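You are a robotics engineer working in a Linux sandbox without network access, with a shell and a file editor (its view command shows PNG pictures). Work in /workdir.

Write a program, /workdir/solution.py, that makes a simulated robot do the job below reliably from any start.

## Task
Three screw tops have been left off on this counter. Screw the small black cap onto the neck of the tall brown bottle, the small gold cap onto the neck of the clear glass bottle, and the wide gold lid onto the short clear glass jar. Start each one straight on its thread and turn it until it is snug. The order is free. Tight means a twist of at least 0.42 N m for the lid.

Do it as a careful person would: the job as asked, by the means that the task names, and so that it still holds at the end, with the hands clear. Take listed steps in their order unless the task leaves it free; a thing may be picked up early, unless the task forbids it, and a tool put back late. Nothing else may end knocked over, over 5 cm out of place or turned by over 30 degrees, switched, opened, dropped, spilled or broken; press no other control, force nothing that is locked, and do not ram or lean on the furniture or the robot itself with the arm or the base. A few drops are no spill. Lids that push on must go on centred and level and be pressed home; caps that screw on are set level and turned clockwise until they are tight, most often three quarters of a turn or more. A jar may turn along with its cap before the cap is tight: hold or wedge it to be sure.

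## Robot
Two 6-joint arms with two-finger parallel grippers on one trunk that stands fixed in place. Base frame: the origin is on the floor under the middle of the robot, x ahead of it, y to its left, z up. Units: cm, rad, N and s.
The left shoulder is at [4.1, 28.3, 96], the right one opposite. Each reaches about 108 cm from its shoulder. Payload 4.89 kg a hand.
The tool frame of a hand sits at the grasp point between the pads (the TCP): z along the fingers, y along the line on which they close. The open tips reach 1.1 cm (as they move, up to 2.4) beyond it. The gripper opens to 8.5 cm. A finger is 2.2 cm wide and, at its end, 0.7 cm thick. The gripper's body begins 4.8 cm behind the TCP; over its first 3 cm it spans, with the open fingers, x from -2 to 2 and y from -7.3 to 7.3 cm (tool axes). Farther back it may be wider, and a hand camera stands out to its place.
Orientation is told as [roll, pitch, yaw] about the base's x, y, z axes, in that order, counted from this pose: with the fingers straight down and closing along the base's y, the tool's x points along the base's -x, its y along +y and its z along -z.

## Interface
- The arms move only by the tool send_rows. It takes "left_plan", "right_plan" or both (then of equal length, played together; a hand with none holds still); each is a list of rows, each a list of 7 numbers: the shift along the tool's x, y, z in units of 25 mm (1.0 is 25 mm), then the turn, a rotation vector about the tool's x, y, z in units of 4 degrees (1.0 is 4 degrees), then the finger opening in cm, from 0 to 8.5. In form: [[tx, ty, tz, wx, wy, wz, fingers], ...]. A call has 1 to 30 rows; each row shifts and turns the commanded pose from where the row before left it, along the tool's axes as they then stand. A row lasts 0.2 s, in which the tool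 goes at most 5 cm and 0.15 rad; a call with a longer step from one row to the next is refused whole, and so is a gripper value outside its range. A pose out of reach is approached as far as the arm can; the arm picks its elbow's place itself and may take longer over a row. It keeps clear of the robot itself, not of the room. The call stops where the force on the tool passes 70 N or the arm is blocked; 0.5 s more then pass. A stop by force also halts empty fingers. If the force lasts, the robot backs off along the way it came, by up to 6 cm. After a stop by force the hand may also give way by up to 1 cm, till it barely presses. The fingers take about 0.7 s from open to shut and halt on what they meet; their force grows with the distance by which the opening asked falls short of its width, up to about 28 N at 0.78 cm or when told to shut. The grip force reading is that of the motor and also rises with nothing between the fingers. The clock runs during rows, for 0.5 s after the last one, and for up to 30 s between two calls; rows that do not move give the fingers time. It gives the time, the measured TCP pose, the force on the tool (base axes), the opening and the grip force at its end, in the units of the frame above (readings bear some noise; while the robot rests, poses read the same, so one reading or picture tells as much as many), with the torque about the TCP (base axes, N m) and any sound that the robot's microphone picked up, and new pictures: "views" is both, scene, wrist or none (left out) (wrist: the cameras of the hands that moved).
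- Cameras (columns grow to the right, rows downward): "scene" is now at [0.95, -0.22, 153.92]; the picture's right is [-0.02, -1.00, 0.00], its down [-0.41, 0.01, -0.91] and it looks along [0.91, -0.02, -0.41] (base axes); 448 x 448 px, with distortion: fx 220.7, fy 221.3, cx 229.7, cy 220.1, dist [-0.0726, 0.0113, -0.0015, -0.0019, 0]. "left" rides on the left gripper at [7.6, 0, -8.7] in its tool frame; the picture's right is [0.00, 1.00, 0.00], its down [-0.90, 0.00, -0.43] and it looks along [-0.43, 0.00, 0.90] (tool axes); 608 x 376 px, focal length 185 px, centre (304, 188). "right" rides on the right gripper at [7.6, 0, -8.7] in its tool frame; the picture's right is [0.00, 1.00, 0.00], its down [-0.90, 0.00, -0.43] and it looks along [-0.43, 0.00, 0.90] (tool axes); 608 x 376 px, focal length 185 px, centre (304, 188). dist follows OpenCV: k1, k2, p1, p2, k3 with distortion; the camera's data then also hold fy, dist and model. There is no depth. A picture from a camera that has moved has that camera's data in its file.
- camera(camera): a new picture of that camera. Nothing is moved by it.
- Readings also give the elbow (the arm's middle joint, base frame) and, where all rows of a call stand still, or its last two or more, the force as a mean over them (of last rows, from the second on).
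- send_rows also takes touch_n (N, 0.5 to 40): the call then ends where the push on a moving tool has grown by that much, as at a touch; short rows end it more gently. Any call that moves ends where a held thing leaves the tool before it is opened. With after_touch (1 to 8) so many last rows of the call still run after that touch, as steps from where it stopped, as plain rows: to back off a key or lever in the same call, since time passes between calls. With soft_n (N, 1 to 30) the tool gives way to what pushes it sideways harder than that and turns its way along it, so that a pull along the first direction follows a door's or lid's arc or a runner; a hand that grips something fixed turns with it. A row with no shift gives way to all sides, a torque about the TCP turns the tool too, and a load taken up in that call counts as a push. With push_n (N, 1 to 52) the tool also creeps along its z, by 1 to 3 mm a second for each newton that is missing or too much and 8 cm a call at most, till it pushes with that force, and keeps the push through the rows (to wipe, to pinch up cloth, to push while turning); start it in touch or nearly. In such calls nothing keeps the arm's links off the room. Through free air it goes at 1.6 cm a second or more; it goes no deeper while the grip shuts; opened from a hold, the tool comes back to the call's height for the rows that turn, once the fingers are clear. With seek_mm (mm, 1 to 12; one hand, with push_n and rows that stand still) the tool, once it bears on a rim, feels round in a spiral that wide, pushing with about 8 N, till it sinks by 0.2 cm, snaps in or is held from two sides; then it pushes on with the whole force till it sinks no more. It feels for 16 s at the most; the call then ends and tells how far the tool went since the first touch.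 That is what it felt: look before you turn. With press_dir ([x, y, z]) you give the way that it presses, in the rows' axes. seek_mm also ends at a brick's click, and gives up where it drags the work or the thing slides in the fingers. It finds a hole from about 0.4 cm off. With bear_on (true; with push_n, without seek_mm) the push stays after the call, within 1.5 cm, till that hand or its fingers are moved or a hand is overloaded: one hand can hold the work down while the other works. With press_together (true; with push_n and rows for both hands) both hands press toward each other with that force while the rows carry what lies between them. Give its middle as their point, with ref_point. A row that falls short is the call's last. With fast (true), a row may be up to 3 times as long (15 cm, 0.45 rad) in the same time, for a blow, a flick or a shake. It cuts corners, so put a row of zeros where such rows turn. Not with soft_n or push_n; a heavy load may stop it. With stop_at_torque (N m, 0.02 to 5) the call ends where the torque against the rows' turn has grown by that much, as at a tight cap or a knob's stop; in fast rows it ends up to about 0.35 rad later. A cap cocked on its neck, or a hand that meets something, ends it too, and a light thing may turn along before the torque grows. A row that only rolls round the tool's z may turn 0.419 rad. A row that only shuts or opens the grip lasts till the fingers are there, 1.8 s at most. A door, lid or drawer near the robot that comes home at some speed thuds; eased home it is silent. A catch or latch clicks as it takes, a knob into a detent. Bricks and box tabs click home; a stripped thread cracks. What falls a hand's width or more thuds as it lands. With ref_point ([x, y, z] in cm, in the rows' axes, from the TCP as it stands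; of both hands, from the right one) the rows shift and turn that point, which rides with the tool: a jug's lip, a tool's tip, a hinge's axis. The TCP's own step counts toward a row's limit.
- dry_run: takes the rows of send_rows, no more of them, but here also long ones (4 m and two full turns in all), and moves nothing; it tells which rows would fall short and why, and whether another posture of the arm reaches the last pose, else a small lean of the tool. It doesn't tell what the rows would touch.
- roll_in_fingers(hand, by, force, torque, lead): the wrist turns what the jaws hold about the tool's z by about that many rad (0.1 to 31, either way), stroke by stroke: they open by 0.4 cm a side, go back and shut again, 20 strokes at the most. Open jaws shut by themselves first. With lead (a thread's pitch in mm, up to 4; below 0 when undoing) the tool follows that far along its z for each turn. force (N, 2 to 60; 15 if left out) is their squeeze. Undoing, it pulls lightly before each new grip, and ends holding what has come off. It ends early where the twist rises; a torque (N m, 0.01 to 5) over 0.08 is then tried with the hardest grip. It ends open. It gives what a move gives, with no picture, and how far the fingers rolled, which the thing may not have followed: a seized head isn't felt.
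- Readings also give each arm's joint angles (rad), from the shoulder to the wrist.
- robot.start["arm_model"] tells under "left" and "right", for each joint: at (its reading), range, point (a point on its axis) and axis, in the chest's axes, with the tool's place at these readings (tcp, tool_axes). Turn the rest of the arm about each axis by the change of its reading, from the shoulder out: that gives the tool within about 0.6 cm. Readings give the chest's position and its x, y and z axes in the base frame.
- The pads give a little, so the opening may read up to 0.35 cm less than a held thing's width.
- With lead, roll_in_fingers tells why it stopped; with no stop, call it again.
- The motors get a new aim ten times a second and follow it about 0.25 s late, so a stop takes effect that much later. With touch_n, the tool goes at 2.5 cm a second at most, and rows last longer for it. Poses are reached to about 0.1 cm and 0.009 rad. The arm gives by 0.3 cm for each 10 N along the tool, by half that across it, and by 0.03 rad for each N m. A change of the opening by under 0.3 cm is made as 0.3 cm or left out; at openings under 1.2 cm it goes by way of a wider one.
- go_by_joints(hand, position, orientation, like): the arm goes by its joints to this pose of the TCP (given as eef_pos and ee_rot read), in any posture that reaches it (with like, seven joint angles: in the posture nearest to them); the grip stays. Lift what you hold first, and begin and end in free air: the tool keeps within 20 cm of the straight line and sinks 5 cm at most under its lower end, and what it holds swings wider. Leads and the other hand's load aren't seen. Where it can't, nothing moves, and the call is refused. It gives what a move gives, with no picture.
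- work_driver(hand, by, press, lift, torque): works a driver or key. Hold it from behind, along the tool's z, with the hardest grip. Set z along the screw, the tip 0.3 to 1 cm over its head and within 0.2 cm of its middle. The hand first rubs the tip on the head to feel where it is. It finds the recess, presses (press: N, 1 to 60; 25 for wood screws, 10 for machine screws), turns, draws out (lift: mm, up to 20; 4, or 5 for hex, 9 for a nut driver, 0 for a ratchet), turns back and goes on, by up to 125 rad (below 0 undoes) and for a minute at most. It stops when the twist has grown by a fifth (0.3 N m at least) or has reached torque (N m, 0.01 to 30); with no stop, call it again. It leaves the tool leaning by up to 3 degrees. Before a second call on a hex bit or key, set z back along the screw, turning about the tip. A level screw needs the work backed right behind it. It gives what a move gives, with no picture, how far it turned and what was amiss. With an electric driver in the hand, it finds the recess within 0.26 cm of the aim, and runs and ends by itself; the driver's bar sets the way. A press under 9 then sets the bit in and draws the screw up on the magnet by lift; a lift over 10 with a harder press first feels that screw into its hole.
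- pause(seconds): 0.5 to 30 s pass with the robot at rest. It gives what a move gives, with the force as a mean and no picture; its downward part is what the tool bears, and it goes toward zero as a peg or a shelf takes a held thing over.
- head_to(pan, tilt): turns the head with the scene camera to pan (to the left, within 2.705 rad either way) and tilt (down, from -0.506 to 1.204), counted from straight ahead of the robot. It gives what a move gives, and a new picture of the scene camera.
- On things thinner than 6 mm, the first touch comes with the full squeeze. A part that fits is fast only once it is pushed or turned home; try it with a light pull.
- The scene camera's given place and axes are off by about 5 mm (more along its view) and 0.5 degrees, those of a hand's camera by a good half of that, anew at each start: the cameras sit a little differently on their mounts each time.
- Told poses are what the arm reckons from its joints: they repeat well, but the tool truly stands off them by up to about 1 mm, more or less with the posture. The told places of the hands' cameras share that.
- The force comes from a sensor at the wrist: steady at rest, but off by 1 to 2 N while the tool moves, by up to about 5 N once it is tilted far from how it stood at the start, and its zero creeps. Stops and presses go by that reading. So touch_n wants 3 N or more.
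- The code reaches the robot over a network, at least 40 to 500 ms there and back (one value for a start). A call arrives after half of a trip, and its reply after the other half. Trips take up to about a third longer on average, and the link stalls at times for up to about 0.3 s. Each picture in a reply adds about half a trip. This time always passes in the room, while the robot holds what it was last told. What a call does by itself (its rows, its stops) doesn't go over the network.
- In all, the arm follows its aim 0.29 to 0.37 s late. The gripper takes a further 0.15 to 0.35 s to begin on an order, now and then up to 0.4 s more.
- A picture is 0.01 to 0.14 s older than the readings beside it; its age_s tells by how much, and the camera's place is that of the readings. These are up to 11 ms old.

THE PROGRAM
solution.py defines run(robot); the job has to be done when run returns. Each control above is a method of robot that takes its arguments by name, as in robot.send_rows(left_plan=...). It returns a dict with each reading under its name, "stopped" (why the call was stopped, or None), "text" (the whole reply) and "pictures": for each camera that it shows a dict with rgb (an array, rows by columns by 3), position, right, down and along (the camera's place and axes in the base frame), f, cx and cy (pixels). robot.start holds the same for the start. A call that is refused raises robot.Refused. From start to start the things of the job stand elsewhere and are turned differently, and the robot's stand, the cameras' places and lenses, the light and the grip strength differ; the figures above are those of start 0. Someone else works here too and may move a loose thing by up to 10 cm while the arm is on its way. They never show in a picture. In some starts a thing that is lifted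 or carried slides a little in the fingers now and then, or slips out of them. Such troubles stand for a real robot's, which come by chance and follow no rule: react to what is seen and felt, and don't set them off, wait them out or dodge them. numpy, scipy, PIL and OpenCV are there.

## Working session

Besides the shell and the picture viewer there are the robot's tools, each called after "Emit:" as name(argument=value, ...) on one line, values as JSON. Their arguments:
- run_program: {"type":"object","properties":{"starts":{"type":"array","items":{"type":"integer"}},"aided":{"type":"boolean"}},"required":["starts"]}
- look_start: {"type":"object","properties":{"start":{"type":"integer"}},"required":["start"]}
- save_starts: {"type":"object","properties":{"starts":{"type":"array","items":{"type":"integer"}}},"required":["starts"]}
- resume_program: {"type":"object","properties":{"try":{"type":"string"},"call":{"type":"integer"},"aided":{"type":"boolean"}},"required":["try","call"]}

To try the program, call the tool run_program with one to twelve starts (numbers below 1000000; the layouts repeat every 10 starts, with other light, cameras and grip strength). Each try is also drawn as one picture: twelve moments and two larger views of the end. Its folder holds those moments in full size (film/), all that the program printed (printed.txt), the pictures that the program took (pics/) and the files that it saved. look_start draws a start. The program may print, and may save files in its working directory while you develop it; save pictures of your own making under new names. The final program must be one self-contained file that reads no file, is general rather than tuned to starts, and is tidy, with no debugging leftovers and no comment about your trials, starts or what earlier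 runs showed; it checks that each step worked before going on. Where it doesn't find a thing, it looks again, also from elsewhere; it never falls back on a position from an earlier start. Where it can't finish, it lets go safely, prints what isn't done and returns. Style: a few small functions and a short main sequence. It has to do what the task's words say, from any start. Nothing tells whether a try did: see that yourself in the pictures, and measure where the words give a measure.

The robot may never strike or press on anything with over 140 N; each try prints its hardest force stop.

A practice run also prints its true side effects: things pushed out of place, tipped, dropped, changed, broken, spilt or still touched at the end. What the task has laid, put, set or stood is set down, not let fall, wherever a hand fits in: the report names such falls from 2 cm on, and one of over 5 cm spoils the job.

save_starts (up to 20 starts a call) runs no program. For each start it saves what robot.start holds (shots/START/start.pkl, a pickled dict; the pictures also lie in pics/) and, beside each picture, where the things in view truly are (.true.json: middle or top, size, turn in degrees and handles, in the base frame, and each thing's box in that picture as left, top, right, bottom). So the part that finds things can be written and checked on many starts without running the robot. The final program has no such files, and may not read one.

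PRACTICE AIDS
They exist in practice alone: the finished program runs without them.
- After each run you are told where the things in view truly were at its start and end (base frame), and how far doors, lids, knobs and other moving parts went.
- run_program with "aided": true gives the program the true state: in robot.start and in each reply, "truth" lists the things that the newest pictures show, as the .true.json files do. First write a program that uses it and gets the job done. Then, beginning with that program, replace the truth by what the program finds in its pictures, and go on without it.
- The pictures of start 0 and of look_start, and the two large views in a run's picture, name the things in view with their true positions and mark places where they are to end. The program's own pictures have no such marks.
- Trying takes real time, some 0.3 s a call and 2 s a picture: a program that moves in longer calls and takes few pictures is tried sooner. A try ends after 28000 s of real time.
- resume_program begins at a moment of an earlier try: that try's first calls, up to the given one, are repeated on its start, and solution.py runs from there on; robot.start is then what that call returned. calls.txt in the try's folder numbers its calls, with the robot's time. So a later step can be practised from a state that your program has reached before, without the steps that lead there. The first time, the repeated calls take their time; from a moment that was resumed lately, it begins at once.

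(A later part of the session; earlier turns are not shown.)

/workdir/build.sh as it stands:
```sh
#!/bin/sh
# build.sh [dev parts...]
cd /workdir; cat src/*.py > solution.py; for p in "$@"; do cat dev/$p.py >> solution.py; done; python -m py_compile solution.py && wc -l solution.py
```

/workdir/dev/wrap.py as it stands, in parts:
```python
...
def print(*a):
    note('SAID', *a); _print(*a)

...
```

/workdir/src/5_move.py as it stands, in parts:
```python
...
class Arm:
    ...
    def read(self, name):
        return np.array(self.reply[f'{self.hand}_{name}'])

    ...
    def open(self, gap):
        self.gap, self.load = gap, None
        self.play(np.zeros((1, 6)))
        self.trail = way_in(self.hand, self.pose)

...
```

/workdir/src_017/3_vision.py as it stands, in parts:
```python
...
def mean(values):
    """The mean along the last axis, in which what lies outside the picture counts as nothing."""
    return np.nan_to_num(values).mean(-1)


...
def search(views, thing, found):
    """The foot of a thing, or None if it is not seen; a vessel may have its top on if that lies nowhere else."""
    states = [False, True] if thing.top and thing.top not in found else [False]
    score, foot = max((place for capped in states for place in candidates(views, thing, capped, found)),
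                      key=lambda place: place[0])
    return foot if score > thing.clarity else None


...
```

Emit:
run_program(starts=[90,91,92,93,94,95,96,97,98,99,73,74], aided=true)

```text
start 90: the program ran to its end; ended at 960 s after 482 calls; force stops 0; side effects: gift bottle was pushed out of place; oil bottle was pushed out of place; picture: runs/020_start90/film.png
truly, at the start (base frame, cm): almond oil bottle middle [94.7, 9.5, 97.4], turned 118.0 degrees; gift bottle middle [82.1, -14.8, 94.4], turned -129.0 degrees; empty salt jar middle [84.3, 29.4, 92.1], turned -104.0 degrees
truly, at the end (base frame, cm): almond oil bottle middle [97.8, 19.8, 97.4], turned 131.0 degrees; gift bottle middle [97.0, -4.3, 94.4], turned -133.0 degrees; empty salt jar middle [84.5, 29.5, 92.1], turned -99.0 degrees; lid middle [84.5, 29.5, 95.9], turned 100.0 degrees; salt scoop middle [82.0, 52.0, 90.1], turned -90.0 degrees; stirring stick middle [80.0, -62.0, 88.4], turned -90.0 degrees; lid middle [97.8, 19.8, 106.4], turned 108.0 degrees
truly, parts that move: lotion keg pump slides from 0 (shut) to 25 (open) mm: -0 at the start, -0 to -0 on the way, -0 at the end; essence drawer slides from 0 (shut) to 360 (open) mm: 0 at the start, 0 to 0 on the way, 0 at the end; mould drawer slides from 0 (shut) to 360 (open) mm: 0 at the start, 0 to 0 on the way, 0 at the end
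shuffled left brown bottle a=15/15 [95. 10.]->[98. 20.]
shuffle: The clear bottle is not where it was.
shuffled right clear bottle a=10/10 [ 88. -13.]->[97. -4.]
The black cap is tight at 0.59 N m on the brown bottle.
The gold cap is tight at 0.58 N m on the clear bottle.
The gold lid is tight at 0.56 N m on the jar.

start 91: the program ran to its end; ended at 795 s after 392 calls; force stops 0; side effects: gift bottle was pushed out of place; picture: runs/020_start91/film.png
truly, at the start (base frame, cm): almond oil bottle middle [92.3, 12.3, 97.4], turned 65.0 degrees; gift bottle middle [83.1, -18.0, 94.4], turned 112.0 degrees; empty salt jar middle [79.4, 26.5, 92.1], turned 162.0 degrees
truly, at the end (base frame, cm): almond oil bottle middle [90.8, 16.8, 97.4], turned 72.0 degrees; gift bottle middle [93.6, -40.6, 94.4], turned 110.0 degrees; empty salt jar middle [79.1, 26.5, 92.1], turned 156.0 degrees; lid middle [79.1, 26.5, 95.9], turned 86.0 degrees; salt scoop middle [82.0, 47.0, 90.1], turned -90.0 degrees; lid middle [93.6, -40.6, 100.4], turned 89.0 degrees; lid middle [90.8, 16.8, 106.4], turned 117.0 degrees
truly, parts that move: lotion keg pump slides from 0 (shut) to 25 (open) mm: -0 at the start, -0 to -0 on the way, -0 at the end; essence drawer slides from 0 (shut) to 360 (open) mm: 0 at the start, 0 to 0 on the way, 0 at the end; mould drawer slides from 0 (shut) to 360 (open) mm: 0 at the start, 0 to 0 on the way, 0 at the end
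shuffled right brown bottle a=30/30 [92. 12.]->[91. 17.]
shuffled right clear bottle a=5/5 [ 83. -18.]->[ 94. -40.]
The black cap is tight at 0.56 N m on the brown bottle.
The gold cap is tight at 0.58 N m on the clear bottle.
The gold lid is tight at 0.57 N m on the jar.

start 92: the program ran to its end; ended at 805 s after 398 calls; force stops 0; side effects: oil bottle was pushed out of place; gift bottle was pushed out of place; picture: runs/020_start92/film.png
truly, at the start (base frame, cm): almond oil bottle middle [96.9, 1.8, 97.4], turned -100.0 degrees; gift bottle middle [80.6, -13.1, 94.4], turned 171.0 degrees; empty salt jar middle [85.6, 27.8, 92.1], turned 33.0 degrees
truly, at the end (base frame, cm): almond oil bottle middle [91.2, 14.3, 97.4], turned -105.0 degrees; gift bottle middle [90.6, -41.9, 94.4], turned 180.0 degrees; empty salt jar middle [86.0, 27.7, 92.1], turned 31.0 degrees; lid middle [90.6, -41.9, 100.4], turned 17.0 degrees; lid middle [86.0, 27.7, 95.9], turned 154.0 degrees; salt scoop middle [82.0, 52.0, 90.1], turned -90.0 degrees; lid middle [91.2, 14.3, 106.4], turned 104.0 degrees; stirring stick middle [80.0, -62.0, 88.4], turned -90.0 degrees
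truly, parts that move: lotion keg pump slides from 0 (shut) to 25 (open) mm: -0 at the start, -0 to -0 on the way, -0 at the end; essence drawer slides from 0 (shut) to 360 (open) mm: 0 at the start, 0 to 0 on the way, 0 at the end; mould drawer slides from 0 (shut) to 360 (open) mm: 0 at the start, 0 to 0 on the way, 0 at the end
shuffled right clear bottle a=-10/-10 [ 81. -13.]->[ 91. -42.]
shuffled right brown bottle a=25/25 [97.  2.]->[91. 14.]
The black cap is tight at 0.57 N m on the brown bottle.
The gold cap is tight at 0.60 N m on the clear bottle.
The gold lid is tight at 0.58 N m on the jar.

start 93: the program ran to its end; ended at 934 s after 430 calls; force stops 0; side effects: oil bottle was pushed out of place; gift bottle was pushed out of place; picture: runs/020_start93/film.png
truly, at the start (base frame, cm): almond oil bottle middle [101.9, 0.4, 97.4], turned 8.0 degrees; gift bottle middle [80.4, -10.6, 94.4], turned 149.0 degrees; empty salt jar middle [78.1, 29.7, 92.1], turned 106.0 degrees
truly, at the end (base frame, cm): almond oil bottle middle [85.4, 12.4, 97.4], turned 8.0 degrees; gift bottle middle [94.6, 13.1, 94.4], turned 150.0 degrees; empty salt jar middle [78.5, 29.6, 92.1], turned 103.0 degrees; lid middle [78.5, 29.6, 95.9], turned -173.0 degrees; lid middle [85.4, 12.4, 106.4], turned 99.0 degrees; salt scoop middle [82.0, 52.0, 90.1], turned -90.0 degrees; stirring stick middle [80.0, -62.0, 88.4], turned -90.0 degrees
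truly, parts that move: lotion keg pump slides from 0 (shut) to 25 (open) mm: -0 at the start, -0 to -0 on the way, -0 at the end; essence drawer slides from 0 (shut) to 360 (open) mm: 0 at the start, 0 to 0 on the way, 0 at the end; mould drawer slides from 0 (shut) to 360 (open) mm: 0 at the start, 0 to 0 on the way, 0 at the end
shuffled right clear bottle a=40/40 [ 80. -11.]->[94. 13.]
shuffled right brown bottle a=25/25 [102.   0.]->[85. 12.]
The black cap is tight at 0.58 N m on the brown bottle.
The gold cap is tight at 0.58 N m on the clear bottle.
The gold lid is tight at 0.56 N m on the jar.

start 94: the program ran to its end; ended at 816 s after 397 calls; force stops 0; side effects: gift bottle was pushed out of place; picture: runs/020_start94/film.png
truly, at the start (base frame, cm): almond oil bottle middle [71.9, 17.7, 97.4], turned 178.0 degrees; gift bottle middle [86.3, -20.9, 94.4], turned 35.0 degrees; empty salt jar middle [83.0, 20.4, 92.1], turned -166.0 degrees
truly, at the end (base frame, cm): almond oil bottle middle [75.8, 25.3, 97.4], turned -174.0 degrees; gift bottle middle [90.5, -1.5, 94.4], turned 47.0 degrees; empty salt jar middle [83.4, 20.3, 92.1], turned -166.0 degrees; lid middle [75.8, 25.3, 106.4], turned 137.0 degrees; salt scoop middle [77.0, 42.0, 90.1], turned -90.0 degrees; lid middle [83.4, 20.3, 95.9], turned 140.0 degrees; mixing cup middle [93.8, -36.0, 92.0], turned 0.0 degrees
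truly, parts that move: lotion keg pump slides from 0 (shut) to 25 (open) mm: -0 at the start, -0 to -0 on the way, -0 at the end; essence drawer slides from 0 (shut) to 360 (open) mm: 0 at the start, 0 to 0 on the way, 0 at the end; mould drawer slides from 0 (shut) to 360 (open) mm: 0 at the start, 0 to 0 on the way, 0 at the end
shuffled right clear bottle a=0/0 [ 86. -21.]->[91. -1.]
shuffled left brown bottle a=-5/-5 [72. 18.]->[75. 25.]
The black cap is tight at 0.61 N m on the brown bottle.
The gold cap is tight at 0.58 N m on the clear bottle.
The gold lid is tight at 0.58 N m on the jar.

start 95: the program ran to its end; ended at 819 s after 389 calls; force stops 0; side effects: salt jar was pushed out of place; gift bottle was pushed out of place; picture: runs/020_start95/film.png
truly, at the start (base frame, cm): almond oil bottle middle [99.1, 2.9, 97.4], turned 176.0 degrees; gift bottle middle [78.6, -42.2, 94.4], turned 29.0 degrees; empty salt jar middle [85.8, 18.8, 92.1], turned -117.0 degrees
truly, at the end (base frame, cm): almond oil bottle middle [99.2, 2.9, 97.4], turned 180.0 degrees; gift bottle middle [95.2, -18.2, 94.4], turned 29.0 degrees; empty salt jar middle [90.4, 24.7, 92.1], turned -118.0 degrees; salt scoop middle [82.0, 42.0, 90.1], turned -90.0 degrees; lid middle [90.4, 24.7, 95.9], turned 127.0 degrees
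truly, parts that move: lotion keg pump slides from 0 (shut) to 25 (open) mm: -0 at the start, -0 to -0 on the way, -0 at the end; essence drawer slides from 0 (shut) to 360 (open) mm: 0 at the start, 0 to 0 on the way, 0 at the end; mould drawer slides from 0 (shut) to 360 (open) mm: 0 at the start, 0 to 0 on the way, 0 at the end
shuffled left jar a=15/15 [86. 19.]->[90. 25.]
shuffled right clear bottle a=0/0 [ 79. -42.]->[ 95. -18.]
The black cap is tight at 0.59 N m on the brown bottle.
The gold cap is tight at 0.57 N m on the clear bottle.
The gold lid is tight at 0.56 N m on the jar.

start 96: the program ran to its end; ended at 859 s after 441 calls; force stops 0; side effects: none; picture: runs/020_start96/film.png
truly, at the start (base frame, cm): almond oil bottle middle [96.8, -13.9, 97.4], turned -62.0 degrees; gift bottle middle [82.3, -22.2, 94.4], turned 97.0 degrees; empty salt jar middle [94.4, 18.1, 92.1], turned 159.0 degrees
truly, at the end (base frame, cm): almond oil bottle middle [96.5, -14.1, 97.4], turned -62.0 degrees; gift bottle middle [87.1, -14.7, 94.4], turned 95.0 degrees; empty salt jar middle [94.8, 17.9, 92.1], turned 161.0 degrees; salt scoop middle [87.0, 42.0, 90.1], turned -90.0 degrees; lid middle [87.1, -14.7, 100.4], turned 93.0 degrees
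truly, parts that move: lotion keg pump slides from 0 (shut) to 25 (open) mm: -0 at the start, -0 to -0 on the way, -0 at the end; essence drawer slides from 0 (shut) to 360 (open) mm: 0 at the start, 0 to 0 on the way, 0 at the end; mould drawer slides from 0 (shut) to 360 (open) mm: 0 at the start, 0 to 0 on the way, 0 at the end
shuffled right clear bottle a=5/5 [ 82. -22.]->[ 87. -15.]
The black cap is tight at 0.58 N m on the brown bottle.
The gold cap is tight at 0.58 N m on the clear bottle.
The gold lid is tight at 0.61 N m on the jar.

start 97: the program ran to its end; ended at 932 s after 452 calls; force stops 0; side effects: salt jar was pushed out of place; oil bottle was pushed out of place; picture: runs/020_start97/film.png
truly, at the start (base frame, cm): almond oil bottle middle [88.3, 8.7, 97.4], turned 90.0 degrees; gift bottle middle [79.5, -14.2, 94.4], turned -114.0 degrees; empty salt jar middle [81.6, 22.3, 92.1], turned -48.0 degrees; lid middle [77.0, -28.0, 88.8], turned 0.0 degrees
truly, at the end (base frame, cm): almond oil bottle middle [88.3, -1.7, 97.4], turned 86.0 degrees; gift bottle middle [79.7, -14.1, 94.4], turned -108.0 degrees; empty salt jar middle [92.7, 9.0, 92.1], turned -35.0 degrees; salt scoop middle [77.0, 47.0, 90.1], turned -90.0 degrees; lid middle [79.7, -14.1, 100.4], turned 99.0 degrees; stirring stick middle [75.0, -67.0, 88.4], turned -90.0 degrees; dye pot middle [86.0, -63.0, 92.3], turned 0.0 degrees
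truly, parts that move: lotion keg pump slides from 0 (shut) to 25 (open) mm: -0 at the start, -0 to -0 on the way, -0 at the end; essence drawer slides from 0 (shut) to 360 (open) mm: 0 at the start, 0 to 0 on the way, 0 at the end; mould drawer slides from 0 (shut) to 360 (open) mm: 0 at the start, 0 to 0 on the way, 0 at the end
shuffled left brown bottle a=-5/-5 [88.  9.]->[88. -2.]
shuffled left jar a=-15/-15 [82. 22.]->[94.  9.]
The clear bottle is not where it was.
The black cap is tight at 0.57 N m on the brown bottle.
The gold cap is tight at 0.58 N m on the clear bottle.
The gold lid is tight at 0.56 N m on the jar.

start 98: the program ran to its end; ended at 930 s after 410 calls; force stops 0; side effects: salt jar was pushed out of place; gift bottle was pushed out of place; picture: runs/020_start98/film.png
truly, at the start (base frame, cm): almond oil bottle middle [95.6, -8.7, 97.4], turned 62.0 degrees; gift bottle middle [83.0, -14.7, 94.4], turned 50.0 degrees; empty salt jar middle [83.9, 24.6, 92.1], turned 3.0 degrees; lid middle [82.0, -28.0, 88.8], turned 0.0 degrees
truly, at the end (base frame, cm): almond oil bottle middle [95.4, -8.7, 97.4], turned 63.0 degrees; gift bottle middle [81.5, -42.9, 94.4], turned 51.0 degrees; empty salt jar middle [88.8, 30.8, 92.1], turned 4.0 degrees; lid middle [81.5, -42.9, 100.4], turned 71.0 degrees; lid middle [88.8, 30.8, 95.9], turned 137.0 degrees; salt scoop middle [82.0, 47.0, 90.1], turned -90.0 degrees
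truly, parts that move: lotion keg pump slides from 0 (shut) to 25 (open) mm: -0 at the start, -0 to -0 on the way, -0 at the end; essence drawer slides from 0 (shut) to 360 (open) mm: 0 at the start, 0 to 0 on the way, 0 at the end; mould drawer slides from 0 (shut) to 360 (open) mm: 0 at the start, 0 to 0 on the way, 0 at the end
shuffled right clear bottle a=5/5 [ 83. -15.]->[ 82. -43.]
shuffled left jar a=30/30 [84. 25.]->[88. 31.]
The black cap is tight at 0.56 N m on the brown bottle.
The gold cap is tight at 0.58 N m on the clear bottle.
The gold lid is tight at 0.61 N m on the jar.

start 99: the program ran to its end; ended at 836 s after 394 calls; force stops 0; side effects: oil bottle was pushed out of place; gift bottle was pushed out of place; picture: runs/020_start99/film.png
truly, at the start (base frame, cm): almond oil bottle middle [96.8, 7.6, 97.4], turned 164.0 degrees; gift bottle middle [91.2, -7.2, 94.4], turned -117.0 degrees; empty salt jar middle [84.0, 24.3, 92.1], turned -46.0 degrees
truly, at the end (base frame, cm): almond oil bottle middle [90.8, 13.6, 97.4], turned 164.0 degrees; gift bottle middle [88.1, -23.6, 94.4], turned -118.0 degrees; empty salt jar middle [84.3, 24.3, 92.1], turned -45.0 degrees; lid middle [84.3, 24.3, 95.9], turned 167.0 degrees; lid middle [88.1, -23.6, 100.4], turned 53.0 degrees; salt scoop middle [82.0, 47.0, 90.1], turned -90.0 degrees; lid middle [90.8, 13.6, 106.4], turned 114.0 degrees
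truly, parts that move: lotion keg pump slides from 0 (shut) to 25 (open) mm: -0 at the start, -0 to -0 on the way, -0 at the end; essence drawer slides from 0 (shut) to 360 (open) mm: 0 at the start, 0 to 0 on the way, 0 at the end; mould drawer slides from 0 (shut) to 360 (open) mm: 0 at the start, 0 to 0 on the way, 0 at the end
shuffled right clear bottle a=5/5 [91. -7.]->[ 88. -24.]
shuffled right brown bottle a=30/30 [97.  8.]->[91. 14.]
The black cap is tight at 0.57 N m on the brown bottle.
The gold cap is tight at 0.58 N m on the clear bottle.
The gold lid is tight at 0.60 N m on the jar.

start 73: the program ran to its end; ended at 847 s after 381 calls; force stops 0; side effects: oil bottle was pushed out of place; gift bottle was pushed out of place; picture: runs/020_start73/film.png
truly, at the start (base frame, cm): almond oil bottle middle [101.9, 0.4, 97.4], turned 8.0 degrees; gift bottle middle [80.4, -10.6, 94.4], turned 149.0 degrees; empty salt jar middle [78.1, 29.7, 92.1], turned 106.0 degrees
truly, at the end (base frame, cm): almond oil bottle middle [99.0, 16.2, 97.4], turned 10.0 degrees; gift bottle middle [91.0, -0.3, 94.4], turned 147.0 degrees; empty salt jar middle [78.2, 29.7, 92.1], turned 106.0 degrees; lid middle [78.2, 29.7, 95.9], turned 1.0 degrees; salt scoop middle [82.0, 52.0, 90.1], turned -90.0 degrees; stirring stick middle [80.0, -62.0, 88.4], turned -90.0 degrees
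truly, parts that move: lotion keg pump slides from 0 (shut) to 25 (open) mm: -0 at the start, -0 to -0 on the way, -0 at the end; essence drawer slides from 0 (shut) to 360 (open) mm: 0 at the start, 0 to 0 on the way, 0 at the end; mould drawer slides from 0 (shut) to 360 (open) mm: 0 at the start, 0 to 0 on the way, 0 at the end
shuffled left brown bottle a=-10/-10 [102.  -0.]->[99. 16.]
shuffled right clear bottle a=25/25 [ 80. -11.]->[91. -0.]
The black cap is tight at 0.57 N m on the brown bottle.
The gold cap is tight at 0.59 N m on the clear bottle.
The gold lid is tight at 0.57 N m on the jar.

start 74: the program ran to its end; ended at 882 s after 398 calls; force stops 0; side effects: oil bottle was pushed out of place; gift bottle was pushed out of place; picture: runs/020_start74/film.png
truly, at the start (base frame, cm): almond oil bottle middle [71.9, 17.7, 97.4], turned 178.0 degrees; gift bottle middle [86.3, -20.9, 94.4], turned 35.0 degrees; empty salt jar middle [83.0, 20.4, 92.1], turned -166.0 degrees
truly, at the end (base frame, cm): almond oil bottle middle [92.5, 7.1, 97.4], turned 160.0 degrees; gift bottle middle [83.3, -39.1, 94.4], turned 25.0 degrees; empty salt jar middle [83.2, 20.4, 92.1], turned -166.0 degrees; lid middle [83.3, -39.1, 100.4], turned 49.0 degrees; salt scoop middle [77.0, 42.0, 90.1], turned -90.0 degrees; lid middle [83.2, 20.4, 95.9], turned 125.0 degrees; mixing cup middle [93.8, -36.0, 92.0], turned 0.0 degrees
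truly, parts that move: lotion keg pump slides from 0 (shut) to 25 (open) mm: -0 at the start, -0 to -0 on the way, -0 at the end; essence drawer slides from 0 (shut) to 360 (open) mm: 0 at the start, 0 to 0 on the way, 0 at the end; mould drawer slides from 0 (shut) to 360 (open) mm: 0 at the start, 0 to 0 on the way, 0 at the end
shuffled right clear bottle a=0/0 [ 86. -21.]->[ 83. -39.]
shuffled right brown bottle a=35/35 [72. 18.]->[93.  7.]
The black cap is tight at 0.60 N m on the brown bottle.
The gold cap is tight at 0.58 N m on the clear bottle.
The gold lid is tight at 0.58 N m on the jar.
```

```bash
cd /workdir; echo "presence (lowest):"; grep -H " see " runs/020_*/notes.txt | python3 -c "
import sys,re
R=[]
for l in sys.stdin:
    m=re.search(r'see (\w+) (.*?) \[([^\]]*)\] (-?[\d.]+) err \[?([^\]]*)',l)
    R.append((float(m[4]),l.split('/')[1],m[1],m[2],m[5]))
for r in sorted(R)[:10]: print(r)
import numpy as np
E=[(np.linalg.norm(np.array(r[4].split(),float)),)+r for r in R if r[0]>.25 and r[4].strip() and len(r[4].split())==2]
print('largest errors'); [print(e) for e in sorted(E)[-6:]]
"; echo "survey errors:"; grep -h SURVEY runs/020_*/notes.txt | grep -o '([0-9.]*)' | sort | uniq -c | tr '\n' ' '; echo; echo "things per survey missing?"; grep -H SURVEY runs/020_*/notes.txt | grep -v "brown bottle.*clear bottle.*jar" | head; echo press; grep -h "press" runs/020_*/notes.txt | sed 's/.*over seat//' | awk '{print $1}' | sort -n | tr '\n' ' '; echo; echo bound; grep -h "bound at" runs/020_*/notes.txt | awk '{print int($NF)}' | sort -n | tr '\n' ' '; echo; grep -h -E "STOP|CRASH" runs/020_*/notes.txt | cut -c1-160 | head; grep -h JOB runs/020_*/notes.txt | grep -v None | awk '{print $5}' | sort -n | tr '\n' ' '
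```

```text
presence (lowest):
(0.02, '020_start97', 'take', 'clear bottle ', '-6.97 -3.77')
(0.11, '020_start90', 'take', 'clear bottle ', '-6.05 -1.55')
(0.35, '020_start73', 'take', 'brown bottle ', '-0.05 -0.13')
(0.37, '020_start95', 'screw_on', 'jar capped', '-0.05 -0.09')
(0.38, '020_start97', 'screw_on', 'jar capped', '-0.19 -0.07')
(0.39, '020_start91', 'take', 'brown bottle ', ' 0.15 -0.09')
(0.4, '020_start91', 'screw_on', 'jar capped', '-0.05 -0.05')
(0.4, '020_start92', 'screw_on', 'jar capped', '-0.17  0.07')
(0.4, '020_start99', 'screw_on', 'jar capped', '-0.15 -0.17')
(0.41, '020_start73', 'screw_on', 'jar capped', '-0.13 -0.13')
largest errors
(np.float64(0.3023243291566195), 0.87, '020_start73', 'take', 'gold lid ', '-0.25  0.17')
(np.float64(0.3420526275297414), 0.69, '020_start94', 'take', 'brown bottle capped', '-0.33 -0.09')
(np.float64(0.34438350715445126), 0.61, '020_start93', 'take', 'gold cap ', ' 0.31 -0.15')
(np.float64(0.3535533905932738), 0.55, '020_start96', 'take', 'gold cap ', ' 0.31 -0.17')
(np.float64(0.3807886552931954), 0.61, '020_start94', 'take', 'brown bottle capped', '-0.37 -0.09')
(np.float64(0.4393176527297759), 0.56, '020_start73', 'take', 'gold cap ', ' 0.43 -0.09')
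survey errors:
     33 (0.0)     245 (0.1)      87 (0.2)      15 (0.3)       4 (0.4)      10 (0.5)       4 (0.6)       1 (0.7) 
things per survey missing?
press
-0.11 -0.08 -0.04 -0.03 -0.02 -0.02 -0.01 -0.0 0.02 0.02 0.03 0.03 0.03 0.03 0.04 0.05 0.07 0.07 0.07 0.08 0.09 0.09 0.09 0.09 0.1 0.1 0.11 0.12 0.12 0.12 0.13 0.2 0.22 0.26 0.34 0.38 0.84 0.9 0.95 0.95 1.06 1.3 
bound
246 246 246 253 253 253 253 253 253 253 253 253 253 253 253 253 253 253 253 253 253 253 253 253 253 253 253 253 253 253 253 253 253 253 253 253 
2 4 7 7 8 11 11 11 12 13 13 14 14 15 15 16 16 16 16 17 17 19 19 19 20 21 22 22 24 25 25 26 27 34 35 36 37 
```

```bash
cd /workdir && python3 - <<'EOF'
import glob,re,numpy as np
rows=[]
for f in sorted(glob.glob('runs/01[2345]_*/notes.txt')+glob.glob('runs/020_*/notes.txt')):
    L=open(f).read().split('\n'); held=None
    for i,l in enumerate(L):
        m=re.search(r'held (.*?) \[([^\]]*)\] ([\d.-]+) true \[([^\]]*)\]',l)
        if m: held=(m[1],np.array(m[2].split(),float),float(m[3]),np.array(m[4].split(),float))
        m=re.search(r'press (\{.*\}) \[([^\]]*)\] over seat ([\d.-]+) \[([^\]]*)\]',l)
        if m and held:
            again='press' in L[i+1]
            rows.append((held[0],float(m[3]),again,held[2],(held[1]-held[3]).round(2),held[3].round(2),m[1],m[4],f.split('/')[1]))
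for name in ('black cap','gold cap','gold lid'):
    R=[r for r in rows if r[0]==name]
    s=np.array([r[1] for r in R if not r[2]]); z=np.array([r[4][2] for r in R if not r[2]]); tz=np.array([r[5][2] for r in R])
    print(name,len(R),'seated',s.mean().round(2),s.std().round(2),s.min(),s.max(),'corrected',(s+z).mean().round(2),(s+z).std().round(2),'true z in tool',tz.mean().round(2),tz.std().round(2),tz.min(),tz.max())
    for r in R:
        if r[1]>0.2 or r[1]<-0.2: print('   ',*r[1:])
EOF
```

```text
black cap 55 seated 0.26 0.39 -0.11 1.3 corrected 0.22 0.37 true z in tool 2.72 0.14 2.31 3.32
    0.92 False 0.66 [-0.02  0.06  0.02] [-0.11 -0.06  2.76] {} 0.  0.  7.2 013_start42
    0.98 False 0.65 [-0.02  0.03  0.01] [-0.12 -0.03  2.72] {} 0.2 0.3 6.1 013_start47
    0.95 False 0.64 [-0.05  0.02  0.05] [-0.09 -0.02  2.68] {} 0.2 0.4 4.3 014_start53
    0.96 False 0.65 [-0.05 -0.03  0.05] [-0.02  0.03  2.72] {} 0.  0.7 5.8 014_start59
    1.03 False 0.67 [ 0.05 -0.02 -0.11] [0.02 0.02 2.74] {} 0.2 0.  6.6 014_start66
    1.0 False 0.67 [ 0.09  0.03 -0.04] [ 0.01 -0.03  2.63] {}  0.1 -0.5  4.7 015_start64
    1.16 False 0.51 [ 0.05 -0.02 -0.19] [-0.08  0.02  2.75] {} 0.3 0.6 4.6 015_start65
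    0.23 False 0.51 [ 0.05 -0.02 -0.19] [-0.08  0.02  2.75] {'seek_mm': 5} -1.  -0.1  1.4 015_start65
    1.3 False 0.48 [ 0.23 -0.05 -0.36] [-0.01  0.05  3.13] {}  1.3 -0.3  5.8 020_start90
    0.38 False 0.48 [ 0.23 -0.05 -0.36] [-0.01  0.05  3.13] {'seek_mm': 5} 1.  0.3 0.5 020_start90
    0.84 False 0.69 [-0.08 -0.05  0.12] [-0.06  0.05  2.75] {} -0.1 -0.3  4.6 020_start91
    1.06 False 0.64 [ 0.05 -0.05 -0.06] [-0.1   0.05  2.65] {}  0.4 -0.3  5.1 020_start93
    0.95 False 0.67 [-0.06  0.04 -0.01] [-0.11 -0.04  2.71] {} 0.  0.4 6.5 020_start98
gold cap 52 seated 0.16 0.34 -0.65 1.15 corrected 0.14 0.32 true z in tool 2.51 0.23 1.77 2.74
    -0.65 False 0.64 [-0.07  0.04  0.11] [-0.05 -0.04  2.65] {} -0.1 -0.1  5.3 013_start48
    1.08 False 0.62 [-0.02 -0.01 -0.07] [0.05 0.01 2.55] {} -0.1  0.   5.3 014_start53
    1.1 False 0.62 [-0.09 -0.02 -0.09] [0.08 0.02 1.91] {} -0.7  0.3  5.3 014_start54
    0.87 False 0.64 [-0.2   0.    0.06] [-0.   -0.01  1.77] {}  0.6 -0.2  5.6 014_start57
    -0.34 False 0.62 [ 0.08  0.09 -0.16] [-0.25 -0.09  2.5 ] {} -0.1  0.4  5.3 014_start66
    1.15 False 0.63 [-0.03 -0.04 -0.2 ] [0.17 0.04 2.65] {} -0.7 -0.4  5.4 015_start70
    0.21 False 0.63 [-0.03 -0.04 -0.2 ] [0.17 0.04 2.65] {'seek_mm': 5}  0.5 -0.3  0.8 015_start70
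    0.34 False 0.74 [ 0.    0.   -0.14] [-0.01 -0.    2.74] {} 0.4 0.6 1.2 020_start74
    0.95 False 0.64 [-0.05  0.1   0.01] [ 0.02 -0.1   2.13] {} -0.1  0.8  5.8 020_start93
    0.9 False 0.64 [-0.19 -0.    0.1 ] [0.02 0.   2.53] {}  0.7 -0.2  6.4 020_start94
    0.22 False 0.73 [-0.12  0.01  0.03] [ 0.08 -0.01  2.26] {} -0.6 -0.6  0.5 020_start97
gold lid 49 seated 0.1 0.2 -0.12 0.99 corrected 0.08 0.18 true z in tool 2.04 0.15 1.36 2.16
    0.87 False 0.66 [-0.07  0.05 -0.12] [ 0.03 -0.05  2.13] {} -0.8  0.2  6.1 014_start54
    0.99 False 0.69 [-0.08  0.   -0.18] [ 0.04 -0.    1.36] {} 0.4 0.2 5.5 015_start61
    0.58 False 0.65 [-0.16 -0.02  0.13] [-0.18  0.02  2.11] {} 0.6 0.6 5.6 015_start78
    0.26 False 0.6 [-0.02 -0.02 -0.23] [-0.07  0.02  2.11] {} 1.4 0.  7.5 020_start97
```

```bash
cd /workdir && ./build.sh && cp solution.py final_b.py && python - <<'EOF'
import ast,re
src=open('solution.py').read(); t=ast.parse(src)
defs=set()
for n in ast.walk(t):
    if isinstance(n,(ast.FunctionDef,ast.ClassDef)): defs.add(n.name)
    if isinstance(n,(ast.Import,ast.ImportFrom)): defs|={a.asname or a.name for a in n.names}
for n in t.body:
    if isinstance(n,ast.Assign):
        defs|={x.id for tg in n.targets for x in ast.walk(tg) if isinstance(x,ast.Name)}
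print('unused:',[d for d in defs if len(re.findall(r'\b'+d+r'\b',src))<2])
print('longest functions:',sorted(((n.end_lineno-n.lineno+1,n.name) for n in ast.walk(t) if isinstance(n,ast.FunctionDef)),reverse=True)[:5])
print([l for l in src.split('\n') if '#' in l])
print(re.findall(r'truth|pickle|trial[s ]|debug|TODO|start \d',src))
EOF
tail -45 solution.py
```

```text
1090 solution.py
unused: []
longest functions: [(36, 'find_route'), (23, 'calibrate'), (22, 'work'), (20, 'plan_job'), (19, 'screw_on')]
['# ---------------------------------------------------------------- the shape and reach of the arms', '# ---------------------------------------------------------------- seeing', '# How well a pixel fits a colour, from its log brightness, redness and blueness against the bare wood.', '# ---------------------------------------------------------------- planning', '# ---------------------------------------------------------------- moving', '# ---------------------------------------------------------------- the steps of the job']
[]
def let_go(arms):
    """Withdraws both hands, the upper one first."""
    for _ in range(3):
        try:
            for arm in sorted(arms.values(), key=lambda arm: sideways(arm.pose)):
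                arm.withdraw()
            return
        except Trouble as trouble:
            print(trouble)
    raise Trouble('The hands do not get clear.')


def work(arms, tight):
    """Does one job after another, looking the counter over before each, and puts stray vessels back."""
    homes, attempts, astray = {}, Counter(), []
    for _ in range(16):
        try:
            scene = survey(arms, tight)
            homes = {**scene.feet, **homes}
            seen = [vessel for vessel in VESSELS if vessel in scene.feet]
            astray = [vessel for vessel in seen if apart(scene.feet[vessel], homes[vessel]) > 3.5]
            waiting = [v for v in seen if v not in tight and sum(attempts[v, hand] for hand in SIDE) < 4]
            if job := choose_job(scene, waiting, attempts):
                attempts[job.route.thing, job.route.hand] += 1
                do_job(arms, scene, job, tight)
            elif route := cheapest(plan_return(scene, hand, v, homes[v]) for hand in SIDE for v in astray):
                move_thing(arms[route.hand], scene, route)
            else:
                break
        except Trouble as trouble:
            print(trouble)
            let_go(arms)
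    for vessel in astray:
        print(f'The {vessel.name} is NOT back in its place.')


def run(robot):
    tight = {}
    try:
        work({hand: Arm(robot, hand) for hand in SIDE}, tight)
    except Trouble as trouble:
        print(trouble)
    for vessel in VESSELS:
        state = f'tight at {tight[vessel]:.2f} N m' if vessel in tight else 'NOT tight'
        print(f'The {vessel.top.name} is {state} on the {vessel.name}.')
```

Emit:
run_program(starts=[2340,5171,8012,1393,7254,3605,9486,4727,6838,2959,41004,73218])

```text
start 2340: the program ran to its end; ended at 621 s after 299 calls; force stops 0; side effects: none; picture: runs/021_start2340/film.png
truly, at the start (base frame, cm): almond oil bottle middle [94.7, 9.5, 97.4], turned 118.0 degrees; gift bottle middle [82.1, -14.8, 94.4], turned -129.0 degrees; empty salt jar middle [84.3, 29.4, 92.1], turned -104.0 degrees
truly, at the end (base frame, cm): almond oil bottle middle [94.7, 9.5, 97.4], turned 118.0 degrees; gift bottle middle [82.2, -14.9, 94.4], turned -130.0 degrees; empty salt jar middle [84.5, 29.3, 92.1], turned -104.0 degrees; lid middle [84.5, 29.3, 95.9], turned 119.0 degrees; lid middle [82.2, -14.9, 100.4], turned 105.0 degrees; salt scoop middle [82.0, 52.0, 90.1], turned -90.0 degrees; stirring stick middle [80.0, -62.0, 88.4], turned -90.0 degrees
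truly, parts that move: lotion keg pump slides from 0 (shut) to 25 (open) mm: -0 at the start, -0 to -0 on the way, -0 at the end; essence drawer slides from 0 (shut) to 360 (open) mm: 0 at the start, 0 to 0 on the way, 0 at the end; mould drawer slides from 0 (shut) to 360 (open) mm: 0 at the start, 0 to 0 on the way, 0 at the end
The black cap is tight at 0.61 N m on the brown bottle.
The gold cap is tight at 0.58 N m on the clear bottle.
The gold lid is tight at 0.60 N m on the jar.

start 5171: the program ran to its end; ended at 822 s after 390 calls; force stops 0; side effects: none; picture: runs/021_start5171/film.png
truly, at the start (base frame, cm): almond oil bottle middle [92.3, 12.3, 97.4], turned 65.0 degrees; gift bottle middle [83.1, -18.0, 94.4], turned 112.0 degrees; empty salt jar middle [79.4, 26.5, 92.1], turned 162.0 degrees
truly, at the end (base frame, cm): almond oil bottle middle [92.5, 12.3, 97.4], turned 66.0 degrees; gift bottle middle [83.2, -18.0, 94.4], turned 114.0 degrees; empty salt jar middle [79.6, 26.5, 92.1], turned 163.0 degrees; lid middle [79.6, 26.5, 95.9], turned 138.0 degrees; lid middle [83.2, -18.0, 100.4], turned 92.0 degrees; salt scoop middle [82.0, 47.0, 90.1], turned -90.0 degrees; lid middle [92.5, 12.3, 106.4], turned 113.0 degrees
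truly, parts that move: lotion keg pump slides from 0 (shut) to 25 (open) mm: -0 at the start, -0 to -0 on the way, -0 at the end; essence drawer slides from 0 (shut) to 360 (open) mm: 0 at the start, 0 to 0 on the way, 0 at the end; mould drawer slides from 0 (shut) to 360 (open) mm: 0 at the start, 0 to 0 on the way, 0 at the end
The clear bottle is not where it was.
The black cap is tight at 0.59 N m on the brown bottle.
The gold cap is tight at 0.58 N m on the clear bottle.
The gold lid is tight at 0.56 N m on the jar.

start 8012: the program ran to its end; ended at 667 s after 324 calls; force stops 0; side effects: none; picture: runs/021_start8012/film.png
truly, at the start (base frame, cm): almond oil bottle middle [96.9, 1.8, 97.4], turned -100.0 degrees; gift bottle middle [80.6, -13.1, 94.4], turned 171.0 degrees; empty salt jar middle [85.6, 27.8, 92.1], turned 33.0 degrees
truly, at the end (base frame, cm): almond oil bottle middle [96.9, 1.8, 97.4], turned -100.0 degrees; gift bottle middle [80.6, -13.2, 94.4], turned 170.0 degrees; empty salt jar middle [85.7, 27.8, 92.1], turned 33.0 degrees; lid middle [85.7, 27.8, 95.9], turned -106.0 degrees; lid middle [80.6, -13.2, 100.4], turned 105.0 degrees; salt scoop middle [82.0, 52.0, 90.1], turned -90.0 degrees; stirring stick middle [80.0, -62.0, 88.4], turned -90.0 degrees
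truly, parts that move: lotion keg pump slides from 0 (shut) to 25 (open) mm: -0 at the start, -0 to -0 on the way, -0 at the end; essence drawer slides from 0 (shut) to 360 (open) mm: 0 at the start, 0 to 0 on the way, 0 at the end; mould drawer slides from 0 (shut) to 360 (open) mm: 0 at the start, 0 to 0 on the way, 0 at the end
The black cap is tight at 0.57 N m on the brown bottle.
The gold cap is tight at 0.58 N m on the clear bottle.
The gold lid is tight at 0.59 N m on the jar.

start 1393: the program ran to its end; ended at 769 s after 376 calls; force stops 0; side effects: none; picture: runs/021_start1393/film.png
truly, at the start (base frame, cm): almond oil bottle middle [101.9, 0.4, 97.4], turned 8.0 degrees; gift bottle middle [80.4, -10.6, 94.4], turned 149.0 degrees; empty salt jar middle [78.1, 29.7, 92.1], turned 106.0 degrees
truly, at the end (base frame, cm): almond oil bottle middle [101.9, 0.1, 97.4], turned 6.0 degrees; gift bottle middle [81.1, -10.4, 94.4], turned 150.0 degrees; empty salt jar middle [78.3, 29.7, 92.1], turned 106.0 degrees; lid middle [78.3, 29.7, 95.9], turned 143.0 degrees; salt scoop middle [82.0, 52.0, 90.1], turned -90.0 degrees; lid middle [81.1, -10.4, 100.4], turned 102.0 degrees; stirring stick middle [80.0, -62.0, 88.4], turned -90.0 degrees
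truly, parts that move: lotion keg pump slides from 0 (shut) to 25 (open) mm: -0 at the start, -0 to -0 on the way, -0 at the end; essence drawer slides from 0 (shut) to 360 (open) mm: 0 at the start, 0 to 0 on the way, 0 at the end; mould drawer slides from 0 (shut) to 360 (open) mm: 0 at the start, 0 to 0 on the way, 0 at the end
The clear bottle is not where it was.
The black cap is tight at 0.59 N m on the brown bottle.
The gold cap is tight at 0.58 N m on the clear bottle.
The gold lid is tight at 0.62 N m on the jar.

start 7254: the program ran to its end; ended at 767 s after 335 calls; force stops 0; side effects: none; picture: runs/021_start7254/film.png
truly, at the start (base frame, cm): almond oil bottle middle [71.9, 17.7, 97.4], turned 178.0 degrees; gift bottle middle [86.3, -20.9, 94.4], turned 35.0 degrees; empty salt jar middle [83.0, 20.4, 92.1], turned -166.0 degrees; stock room light switch middle [36.0, 77.2, 115.0], turned to 7.0 degrees (shut -7.0, open 7.0)
truly, at the end (base frame, cm): almond oil bottle middle [72.2, 17.8, 97.4], turned -179.0 degrees; gift bottle middle [86.4, -21.0, 94.4], turned 35.0 degrees; empty salt jar middle [83.1, 20.3, 92.1], turned -167.0 degrees; lid middle [72.2, 17.8, 106.4], turned -166.0 degrees; salt scoop middle [77.0, 42.0, 90.1], turned -90.0 degrees; lid middle [86.4, -21.0, 100.4], turned 142.0 degrees; lid middle [83.1, 20.3, 95.9], turned 135.0 degrees; mixing cup middle [93.8, -36.0, 92.0], turned 0.0 degrees
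truly, parts that move: stock room light switch turns from -7 (shut) to 7 (open) degrees: 7 at the start, 7 to 7 on the way, 7 at the end; lotion keg pump slides from 0 (shut) to 25 (open) mm: -0 at the start, -0 to -0 on the way, -0 at the end; essence drawer slides from 0 (shut) to 360 (open) mm: 0 at the start, 0 to 0 on the way, 0 at the end; mould drawer slides from 0 (shut) to 360 (open) mm: 0 at the start, 0 to 0 on the way, 0 at the end
The black cap is tight at 0.59 N m on the brown bottle.
The gold cap is tight at 0.57 N m on the clear bottle.
The gold lid is tight at 0.59 N m on the jar.

start 3605: the program ran to its end; ended at 712 s after 343 calls; force stops 0; side effects: none; picture: runs/021_start3605/film.png
truly, at the start (base frame, cm): almond oil bottle middle [99.1, 2.9, 97.4], turned 176.0 degrees; gift bottle middle [78.6, -42.2, 94.4], turned 29.0 degrees; empty salt jar middle [85.8, 18.8, 92.1], turned -117.0 degrees
truly, at the end (base frame, cm): almond oil bottle middle [99.2, 2.7, 97.4], turned 179.0 degrees; gift bottle middle [78.7, -42.2, 94.4], turned 29.0 degrees; empty salt jar middle [85.9, 18.7, 92.1], turned -117.0 degrees; lid middle [78.7, -42.2, 100.4], turned 73.0 degrees; salt scoop middle [82.0, 42.0, 90.1], turned -90.0 degrees; lid middle [85.9, 18.7, 95.9], turned 98.0 degrees
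truly, parts that move: lotion keg pump slides from 0 (shut) to 25 (open) mm: -0 at the start, -0 to -0 on the way, -0 at the end; essence drawer slides from 0 (shut) to 360 (open) mm: 0 at the start, 0 to 0 on the way, 0 at the end; mould drawer slides from 0 (shut) to 360 (open) mm: 0 at the start, 0 to 0 on the way, 0 at the end
The black cap is tight at 0.62 N m on the brown bottle.
The gold cap is tight at 0.57 N m on the clear bottle.
The gold lid is tight at 0.56 N m on the jar.

start 9486: the program ran to its end; ended at 767 s after 362 calls; force stops 0; side effects: none; picture: runs/021_start9486/film.png
truly, at the start (base frame, cm): almond oil bottle middle [96.8, -13.9, 97.4], turned -62.0 degrees; gift bottle middle [82.3, -22.2, 94.4], turned 97.0 degrees; empty salt jar middle [94.4, 18.1, 92.1], turned 159.0 degrees
truly, at the end (base frame, cm): almond oil bottle middle [96.5, -14.0, 97.4], turned -61.0 degrees; gift bottle middle [82.6, -22.2, 94.4], turned 96.0 degrees; empty salt jar middle [94.8, 17.9, 92.1], turned 159.0 degrees; lid middle [82.6, -22.2, 100.4], turned 138.0 degrees; salt scoop middle [87.0, 42.0, 90.1], turned -90.0 degrees
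truly, parts that move: lotion keg pump slides from 0 (shut) to 25 (open) mm: -0 at the start, -0 to -0 on the way, -0 at the end; essence drawer slides from 0 (shut) to 360 (open) mm: 0 at the start, 0 to 0 on the way, 0 at the end; mould drawer slides from 0 (shut) to 360 (open) mm: 0 at the start, 0 to 0 on the way, 0 at the end
The black cap is tight at 0.61 N m on the brown bottle.
The gold cap is tight at 0.57 N m on the clear bottle.
The gold lid is tight at 0.60 N m on the jar.

start 4727: the program ran to its end; ended at 608 s after 279 calls; force stops 0; side effects: none; picture: runs/021_start4727/film.png
truly, at the start (base frame, cm): almond oil bottle middle [88.3, 8.7, 97.4], turned 90.0 degrees; gift bottle middle [79.5, -14.2, 94.4], turned -114.0 degrees; empty salt jar middle [81.6, 22.3, 92.1], turned -48.0 degrees
truly, at the end (base frame, cm): almond oil bottle middle [87.0, 8.3, 97.4], turned 70.0 degrees; gift bottle middle [79.5, -14.1, 94.4], turned -113.0 degrees; empty salt jar middle [81.7, 22.3, 92.1], turned -48.0 degrees; salt scoop middle [77.0, 47.0, 90.1], turned -90.0 degrees; lid middle [81.7, 22.3, 95.9], turned 107.0 degrees; lid middle [79.5, -14.1, 100.4], turned 138.0 degrees; lid middle [87.0, 8.3, 106.4], turned 88.0 degrees; stirring stick middle [75.0, -67.0, 88.4], turned -90.0 degrees
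truly, parts that move: lotion keg pump slides from 0 (shut) to 25 (open) mm: -0 at the start, -0 to -0 on the way, -0 at the end; essence drawer slides from 0 (shut) to 360 (open) mm: 0 at the start, 0 to 0 on the way, 0 at the end; mould drawer slides from 0 (shut) to 360 (open) mm: 0 at the start, 0 to 0 on the way, 0 at the end
The black cap is tight at 0.59 N m on the brown bottle.
The gold cap is tight at 0.58 N m on the clear bottle.
The gold lid is tight at 0.60 N m on the jar.

start 6838: the program ran to its end; ended at 840 s after 364 calls; force stops 0; side effects: none; picture: runs/021_start6838/film.png
truly, at the start (base frame, cm): almond oil bottle middle [95.6, -8.7, 97.4], turned 62.0 degrees; gift bottle middle [83.0, -14.7, 94.4], turned 50.0 degrees; empty salt jar middle [83.9, 24.6, 92.1], turned 3.0 degrees
truly, at the end (base frame, cm): almond oil bottle middle [95.7, -8.8, 97.4], turned 61.0 degrees; gift bottle middle [83.5, -14.8, 94.4], turned 49.0 degrees; empty salt jar middle [83.8, 24.5, 92.1], turned -1.0 degrees; lid middle [83.8, 24.5, 95.9], turned -167.0 degrees; salt scoop middle [82.0, 47.0, 90.1], turned -90.0 degrees; lid middle [83.5, -14.8, 100.4], turned 113.0 degrees
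truly, parts that move: lotion keg pump slides from 0 (shut) to 25 (open) mm: -0 at the start, -0 to -0 on the way, -0 at the end; essence drawer slides from 0 (shut) to 360 (open) mm: 0 at the start, 0 to 0 on the way, 0 at the end; mould drawer slides from 0 (shut) to 360 (open) mm: 0 at the start, 0 to 0 on the way, 0 at the end
The clear bottle is not where it was.
The black cap is tight at 0.61 N m on the brown bottle.
The gold cap is tight at 0.58 N m on the clear bottle.
The gold lid is tight at 0.59 N m on the jar.

start 2959: the program ran to its end; ended at 667 s after 314 calls; force stops 0; side effects: none; picture: runs/021_start2959/film.png
truly, at the start (base frame, cm): almond oil bottle middle [96.8, 7.6, 97.4], turned 164.0 degrees; gift bottle middle [91.2, -7.2, 94.4], turned -117.0 degrees; empty salt jar middle [84.0, 24.3, 92.1], turned -46.0 degrees
truly, at the end (base frame, cm): almond oil bottle middle [96.8, 7.7, 97.4], turned 164.0 degrees; gift bottle middle [91.3, -7.2, 94.4], turned -117.0 degrees; empty salt jar middle [83.8, 24.4, 92.1], turned -50.0 degrees; lid middle [83.8, 24.4, 95.9], turned 93.0 degrees; salt scoop middle [82.0, 47.0, 90.1], turned -90.0 degrees
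truly, parts that move: lotion keg pump slides from 0 (shut) to 25 (open) mm: -0 at the start, -0 to -0 on the way, -0 at the end; essence drawer slides from 0 (shut) to 360 (open) mm: 0 at the start, 0 to 0 on the way, 0 at the end; mould drawer slides from 0 (shut) to 360 (open) mm: 0 at the start, 0 to 0 on the way, 0 at the end
The black cap is tight at 0.56 N m on the brown bottle.
The gold cap is tight at 0.58 N m on the clear bottle.
The gold lid is tight at 0.56 N m on the jar.

start 41004: the program ran to its end; ended at 812 s after 395 calls; force stops 0; side effects: none; picture: runs/021_start41004/film.png
truly, at the start (base frame, cm): almond oil bottle middle [71.9, 17.7, 97.4], turned 178.0 degrees; gift bottle middle [86.3, -20.9, 94.4], turned 35.0 degrees; empty salt jar middle [83.0, 20.4, 92.1], turned -166.0 degrees
truly, at the end (base frame, cm): almond oil bottle middle [72.2, 17.7, 97.4], turned 177.0 degrees; gift bottle middle [86.5, -21.1, 94.4], turned 33.0 degrees; empty salt jar middle [83.0, 20.3, 92.1], turned -167.0 degrees; lid middle [72.2, 17.7, 106.4], turned -163.0 degrees; salt scoop middle [77.0, 42.0, 90.1], turned -90.0 degrees; lid middle [86.5, -21.1, 100.4], turned 121.0 degrees; lid middle [83.0, 20.3, 95.9], turned 125.0 degrees; mixing cup middle [93.8, -36.0, 92.0], turned 0.0 degrees
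truly, parts that move: lotion keg pump slides from 0 (shut) to 25 (open) mm: -0 at the start, -0 to -0 on the way, -0 at the end; essence drawer slides from 0 (shut) to 360 (open) mm: 0 at the start, 0 to 0 on the way, 0 at the end; mould drawer slides from 0 (shut) to 360 (open) mm: 0 at the start, 0 to 0 on the way, 0 at the end
The clear bottle is not where it was.
The black cap is tight at 0.57 N m on the brown bottle.
The gold cap is tight at 0.59 N m on the clear bottle.
The gold lid is tight at 0.58 N m on the jar.

start 73218: the program ran to its end; ended at 883 s after 379 calls; force stops 0; side effects: none; picture: runs/021_start73218/film.png
truly, at the start (base frame, cm): almond oil bottle middle [95.6, -8.7, 97.4], turned 62.0 degrees; gift bottle middle [83.0, -14.7, 94.4], turned 50.0 degrees; empty salt jar middle [83.9, 24.6, 92.1], turned 3.0 degrees
truly, at the end (base frame, cm): almond oil bottle middle [95.7, -8.9, 97.4], turned 61.0 degrees; gift bottle middle [83.1, -14.9, 94.4], turned 50.0 degrees; empty salt jar middle [83.9, 24.6, 92.1], turned 2.0 degrees; lid middle [83.9, 24.6, 95.9], turned -167.0 degrees; salt scoop middle [82.0, 47.0, 90.1], turned -90.0 degrees; lid middle [83.1, -14.9, 100.4], turned 123.0 degrees
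truly, parts that move: lotion keg pump slides from 0 (shut) to 25 (open) mm: -0 at the start, -0 to -0 on the way, -0 at the end; essence drawer slides from 0 (shut) to 360 (open) mm: 0 at the start, 0 to 0 on the way, 0 at the end; mould drawer slides from 0 (shut) to 360 (open) mm: 0 at the start, 0 to 0 on the way, 0 at the end
The clear bottle is not where it was.
The black cap is tight at 0.59 N m on the brown bottle.
The gold cap is tight at 0.60 N m on the clear bottle.
The gold lid is tight at 0.59 N m on the jar.
```

```bash
cd /workdir && python dev/ends.py 021 && cat dev/yaw.py | head -30; ls runs/021_start4727/pics | grep png | tr '\n' ' '
```

```text
runs/021_start1393 black cap z-0.40 s0.30; gold cap z-0.30 s0.55; gold lid z-0.15 s0.57
runs/021_start2340 black cap z-0.10 s0.47; gold cap z-0.25 s0.49; gold lid z-0.20 s0.55
runs/021_start2959 black cap z-0.15 s0.34; gold cap z-0.10 s0.51; gold lid z-0.25 s0.55
runs/021_start3605 black cap z-0.30 s0.29; gold cap z-0.15 s0.31; gold lid z-0.45 s0.60
runs/021_start41004 black cap z-0.30 s0.36; gold cap z-0.20 s0.46; gold lid z-0.45 s0.51
runs/021_start4727 black cap z-0.25 s0.48; gold cap z-0.30 s0.49; gold lid z-0.35 s0.55
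runs/021_start5171 black cap z-0.40 s0.48; gold cap z-0.50 s0.48; gold lid z-0.55 s0.54
runs/021_start6838 black cap z-0.10 s0.44; gold cap z-0.15 s0.44; gold lid z-0.30 s0.55
runs/021_start7254 black cap z-0.25 s0.38; gold cap z-0.25 s0.50; gold lid z-0.20 s0.54
runs/021_start73218 black cap z-0.55 s0.42; gold cap z-0.65 s0.48; gold lid z-0.65 s0.54
runs/021_start8012 black cap z-0.40 s0.38; gold cap z-0.30 s0.47; gold lid z-0.40 s0.54
runs/021_start9486 black cap z-0.25 s0.53; gold cap z-0.25 s0.50; gold lid z-0.35 s0.65
import pickle,sys,numpy as np
np.set_printoptions(precision=1,suppress=True,linewidth=200)
L=pickle.load(open(f'/workdir/runs/{sys.argv[1]}/log.pkl','rb')); name=sys.argv[2]; last=None
for k,r in enumerate(L):
    t=r['true'].get(name)
    if t is not None and (last is None or np.abs(t-last).max()>.15):
        print(k,r['from'][-2],t,{h:(c[0],c[1][3].round(0)) for h,c in r['ctx'].items()}); last=t
000_left.png 000_right.png 000_scene.png 005_left.png 007_left.png 010_left.png 015_right.png 017_right.png 020_right.png 026_left.png 029_left.png 032_left.png 043_right.png 045_right.png 048_right.png 056_right.png 065_right.png 110_left.png 112_left.png 114_left.png 119_right.png 121_right.png 123_right.png 130_right.png 132_right.png 135_right.png 147_left.png 150_left.png 153_left.png 160_left.png 168_left.png 212_left.png 214_left.png 216_left.png 222_right.png 224_right.png 226_right.png 231_left.png 234_left.png 236_left.png 248_right.png 250_right.png 252_right.png 259_right.png 266_right.png 308_left.png 310_left.png 312_left.png 316_right.png 319_right.png 321_right.png 
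```

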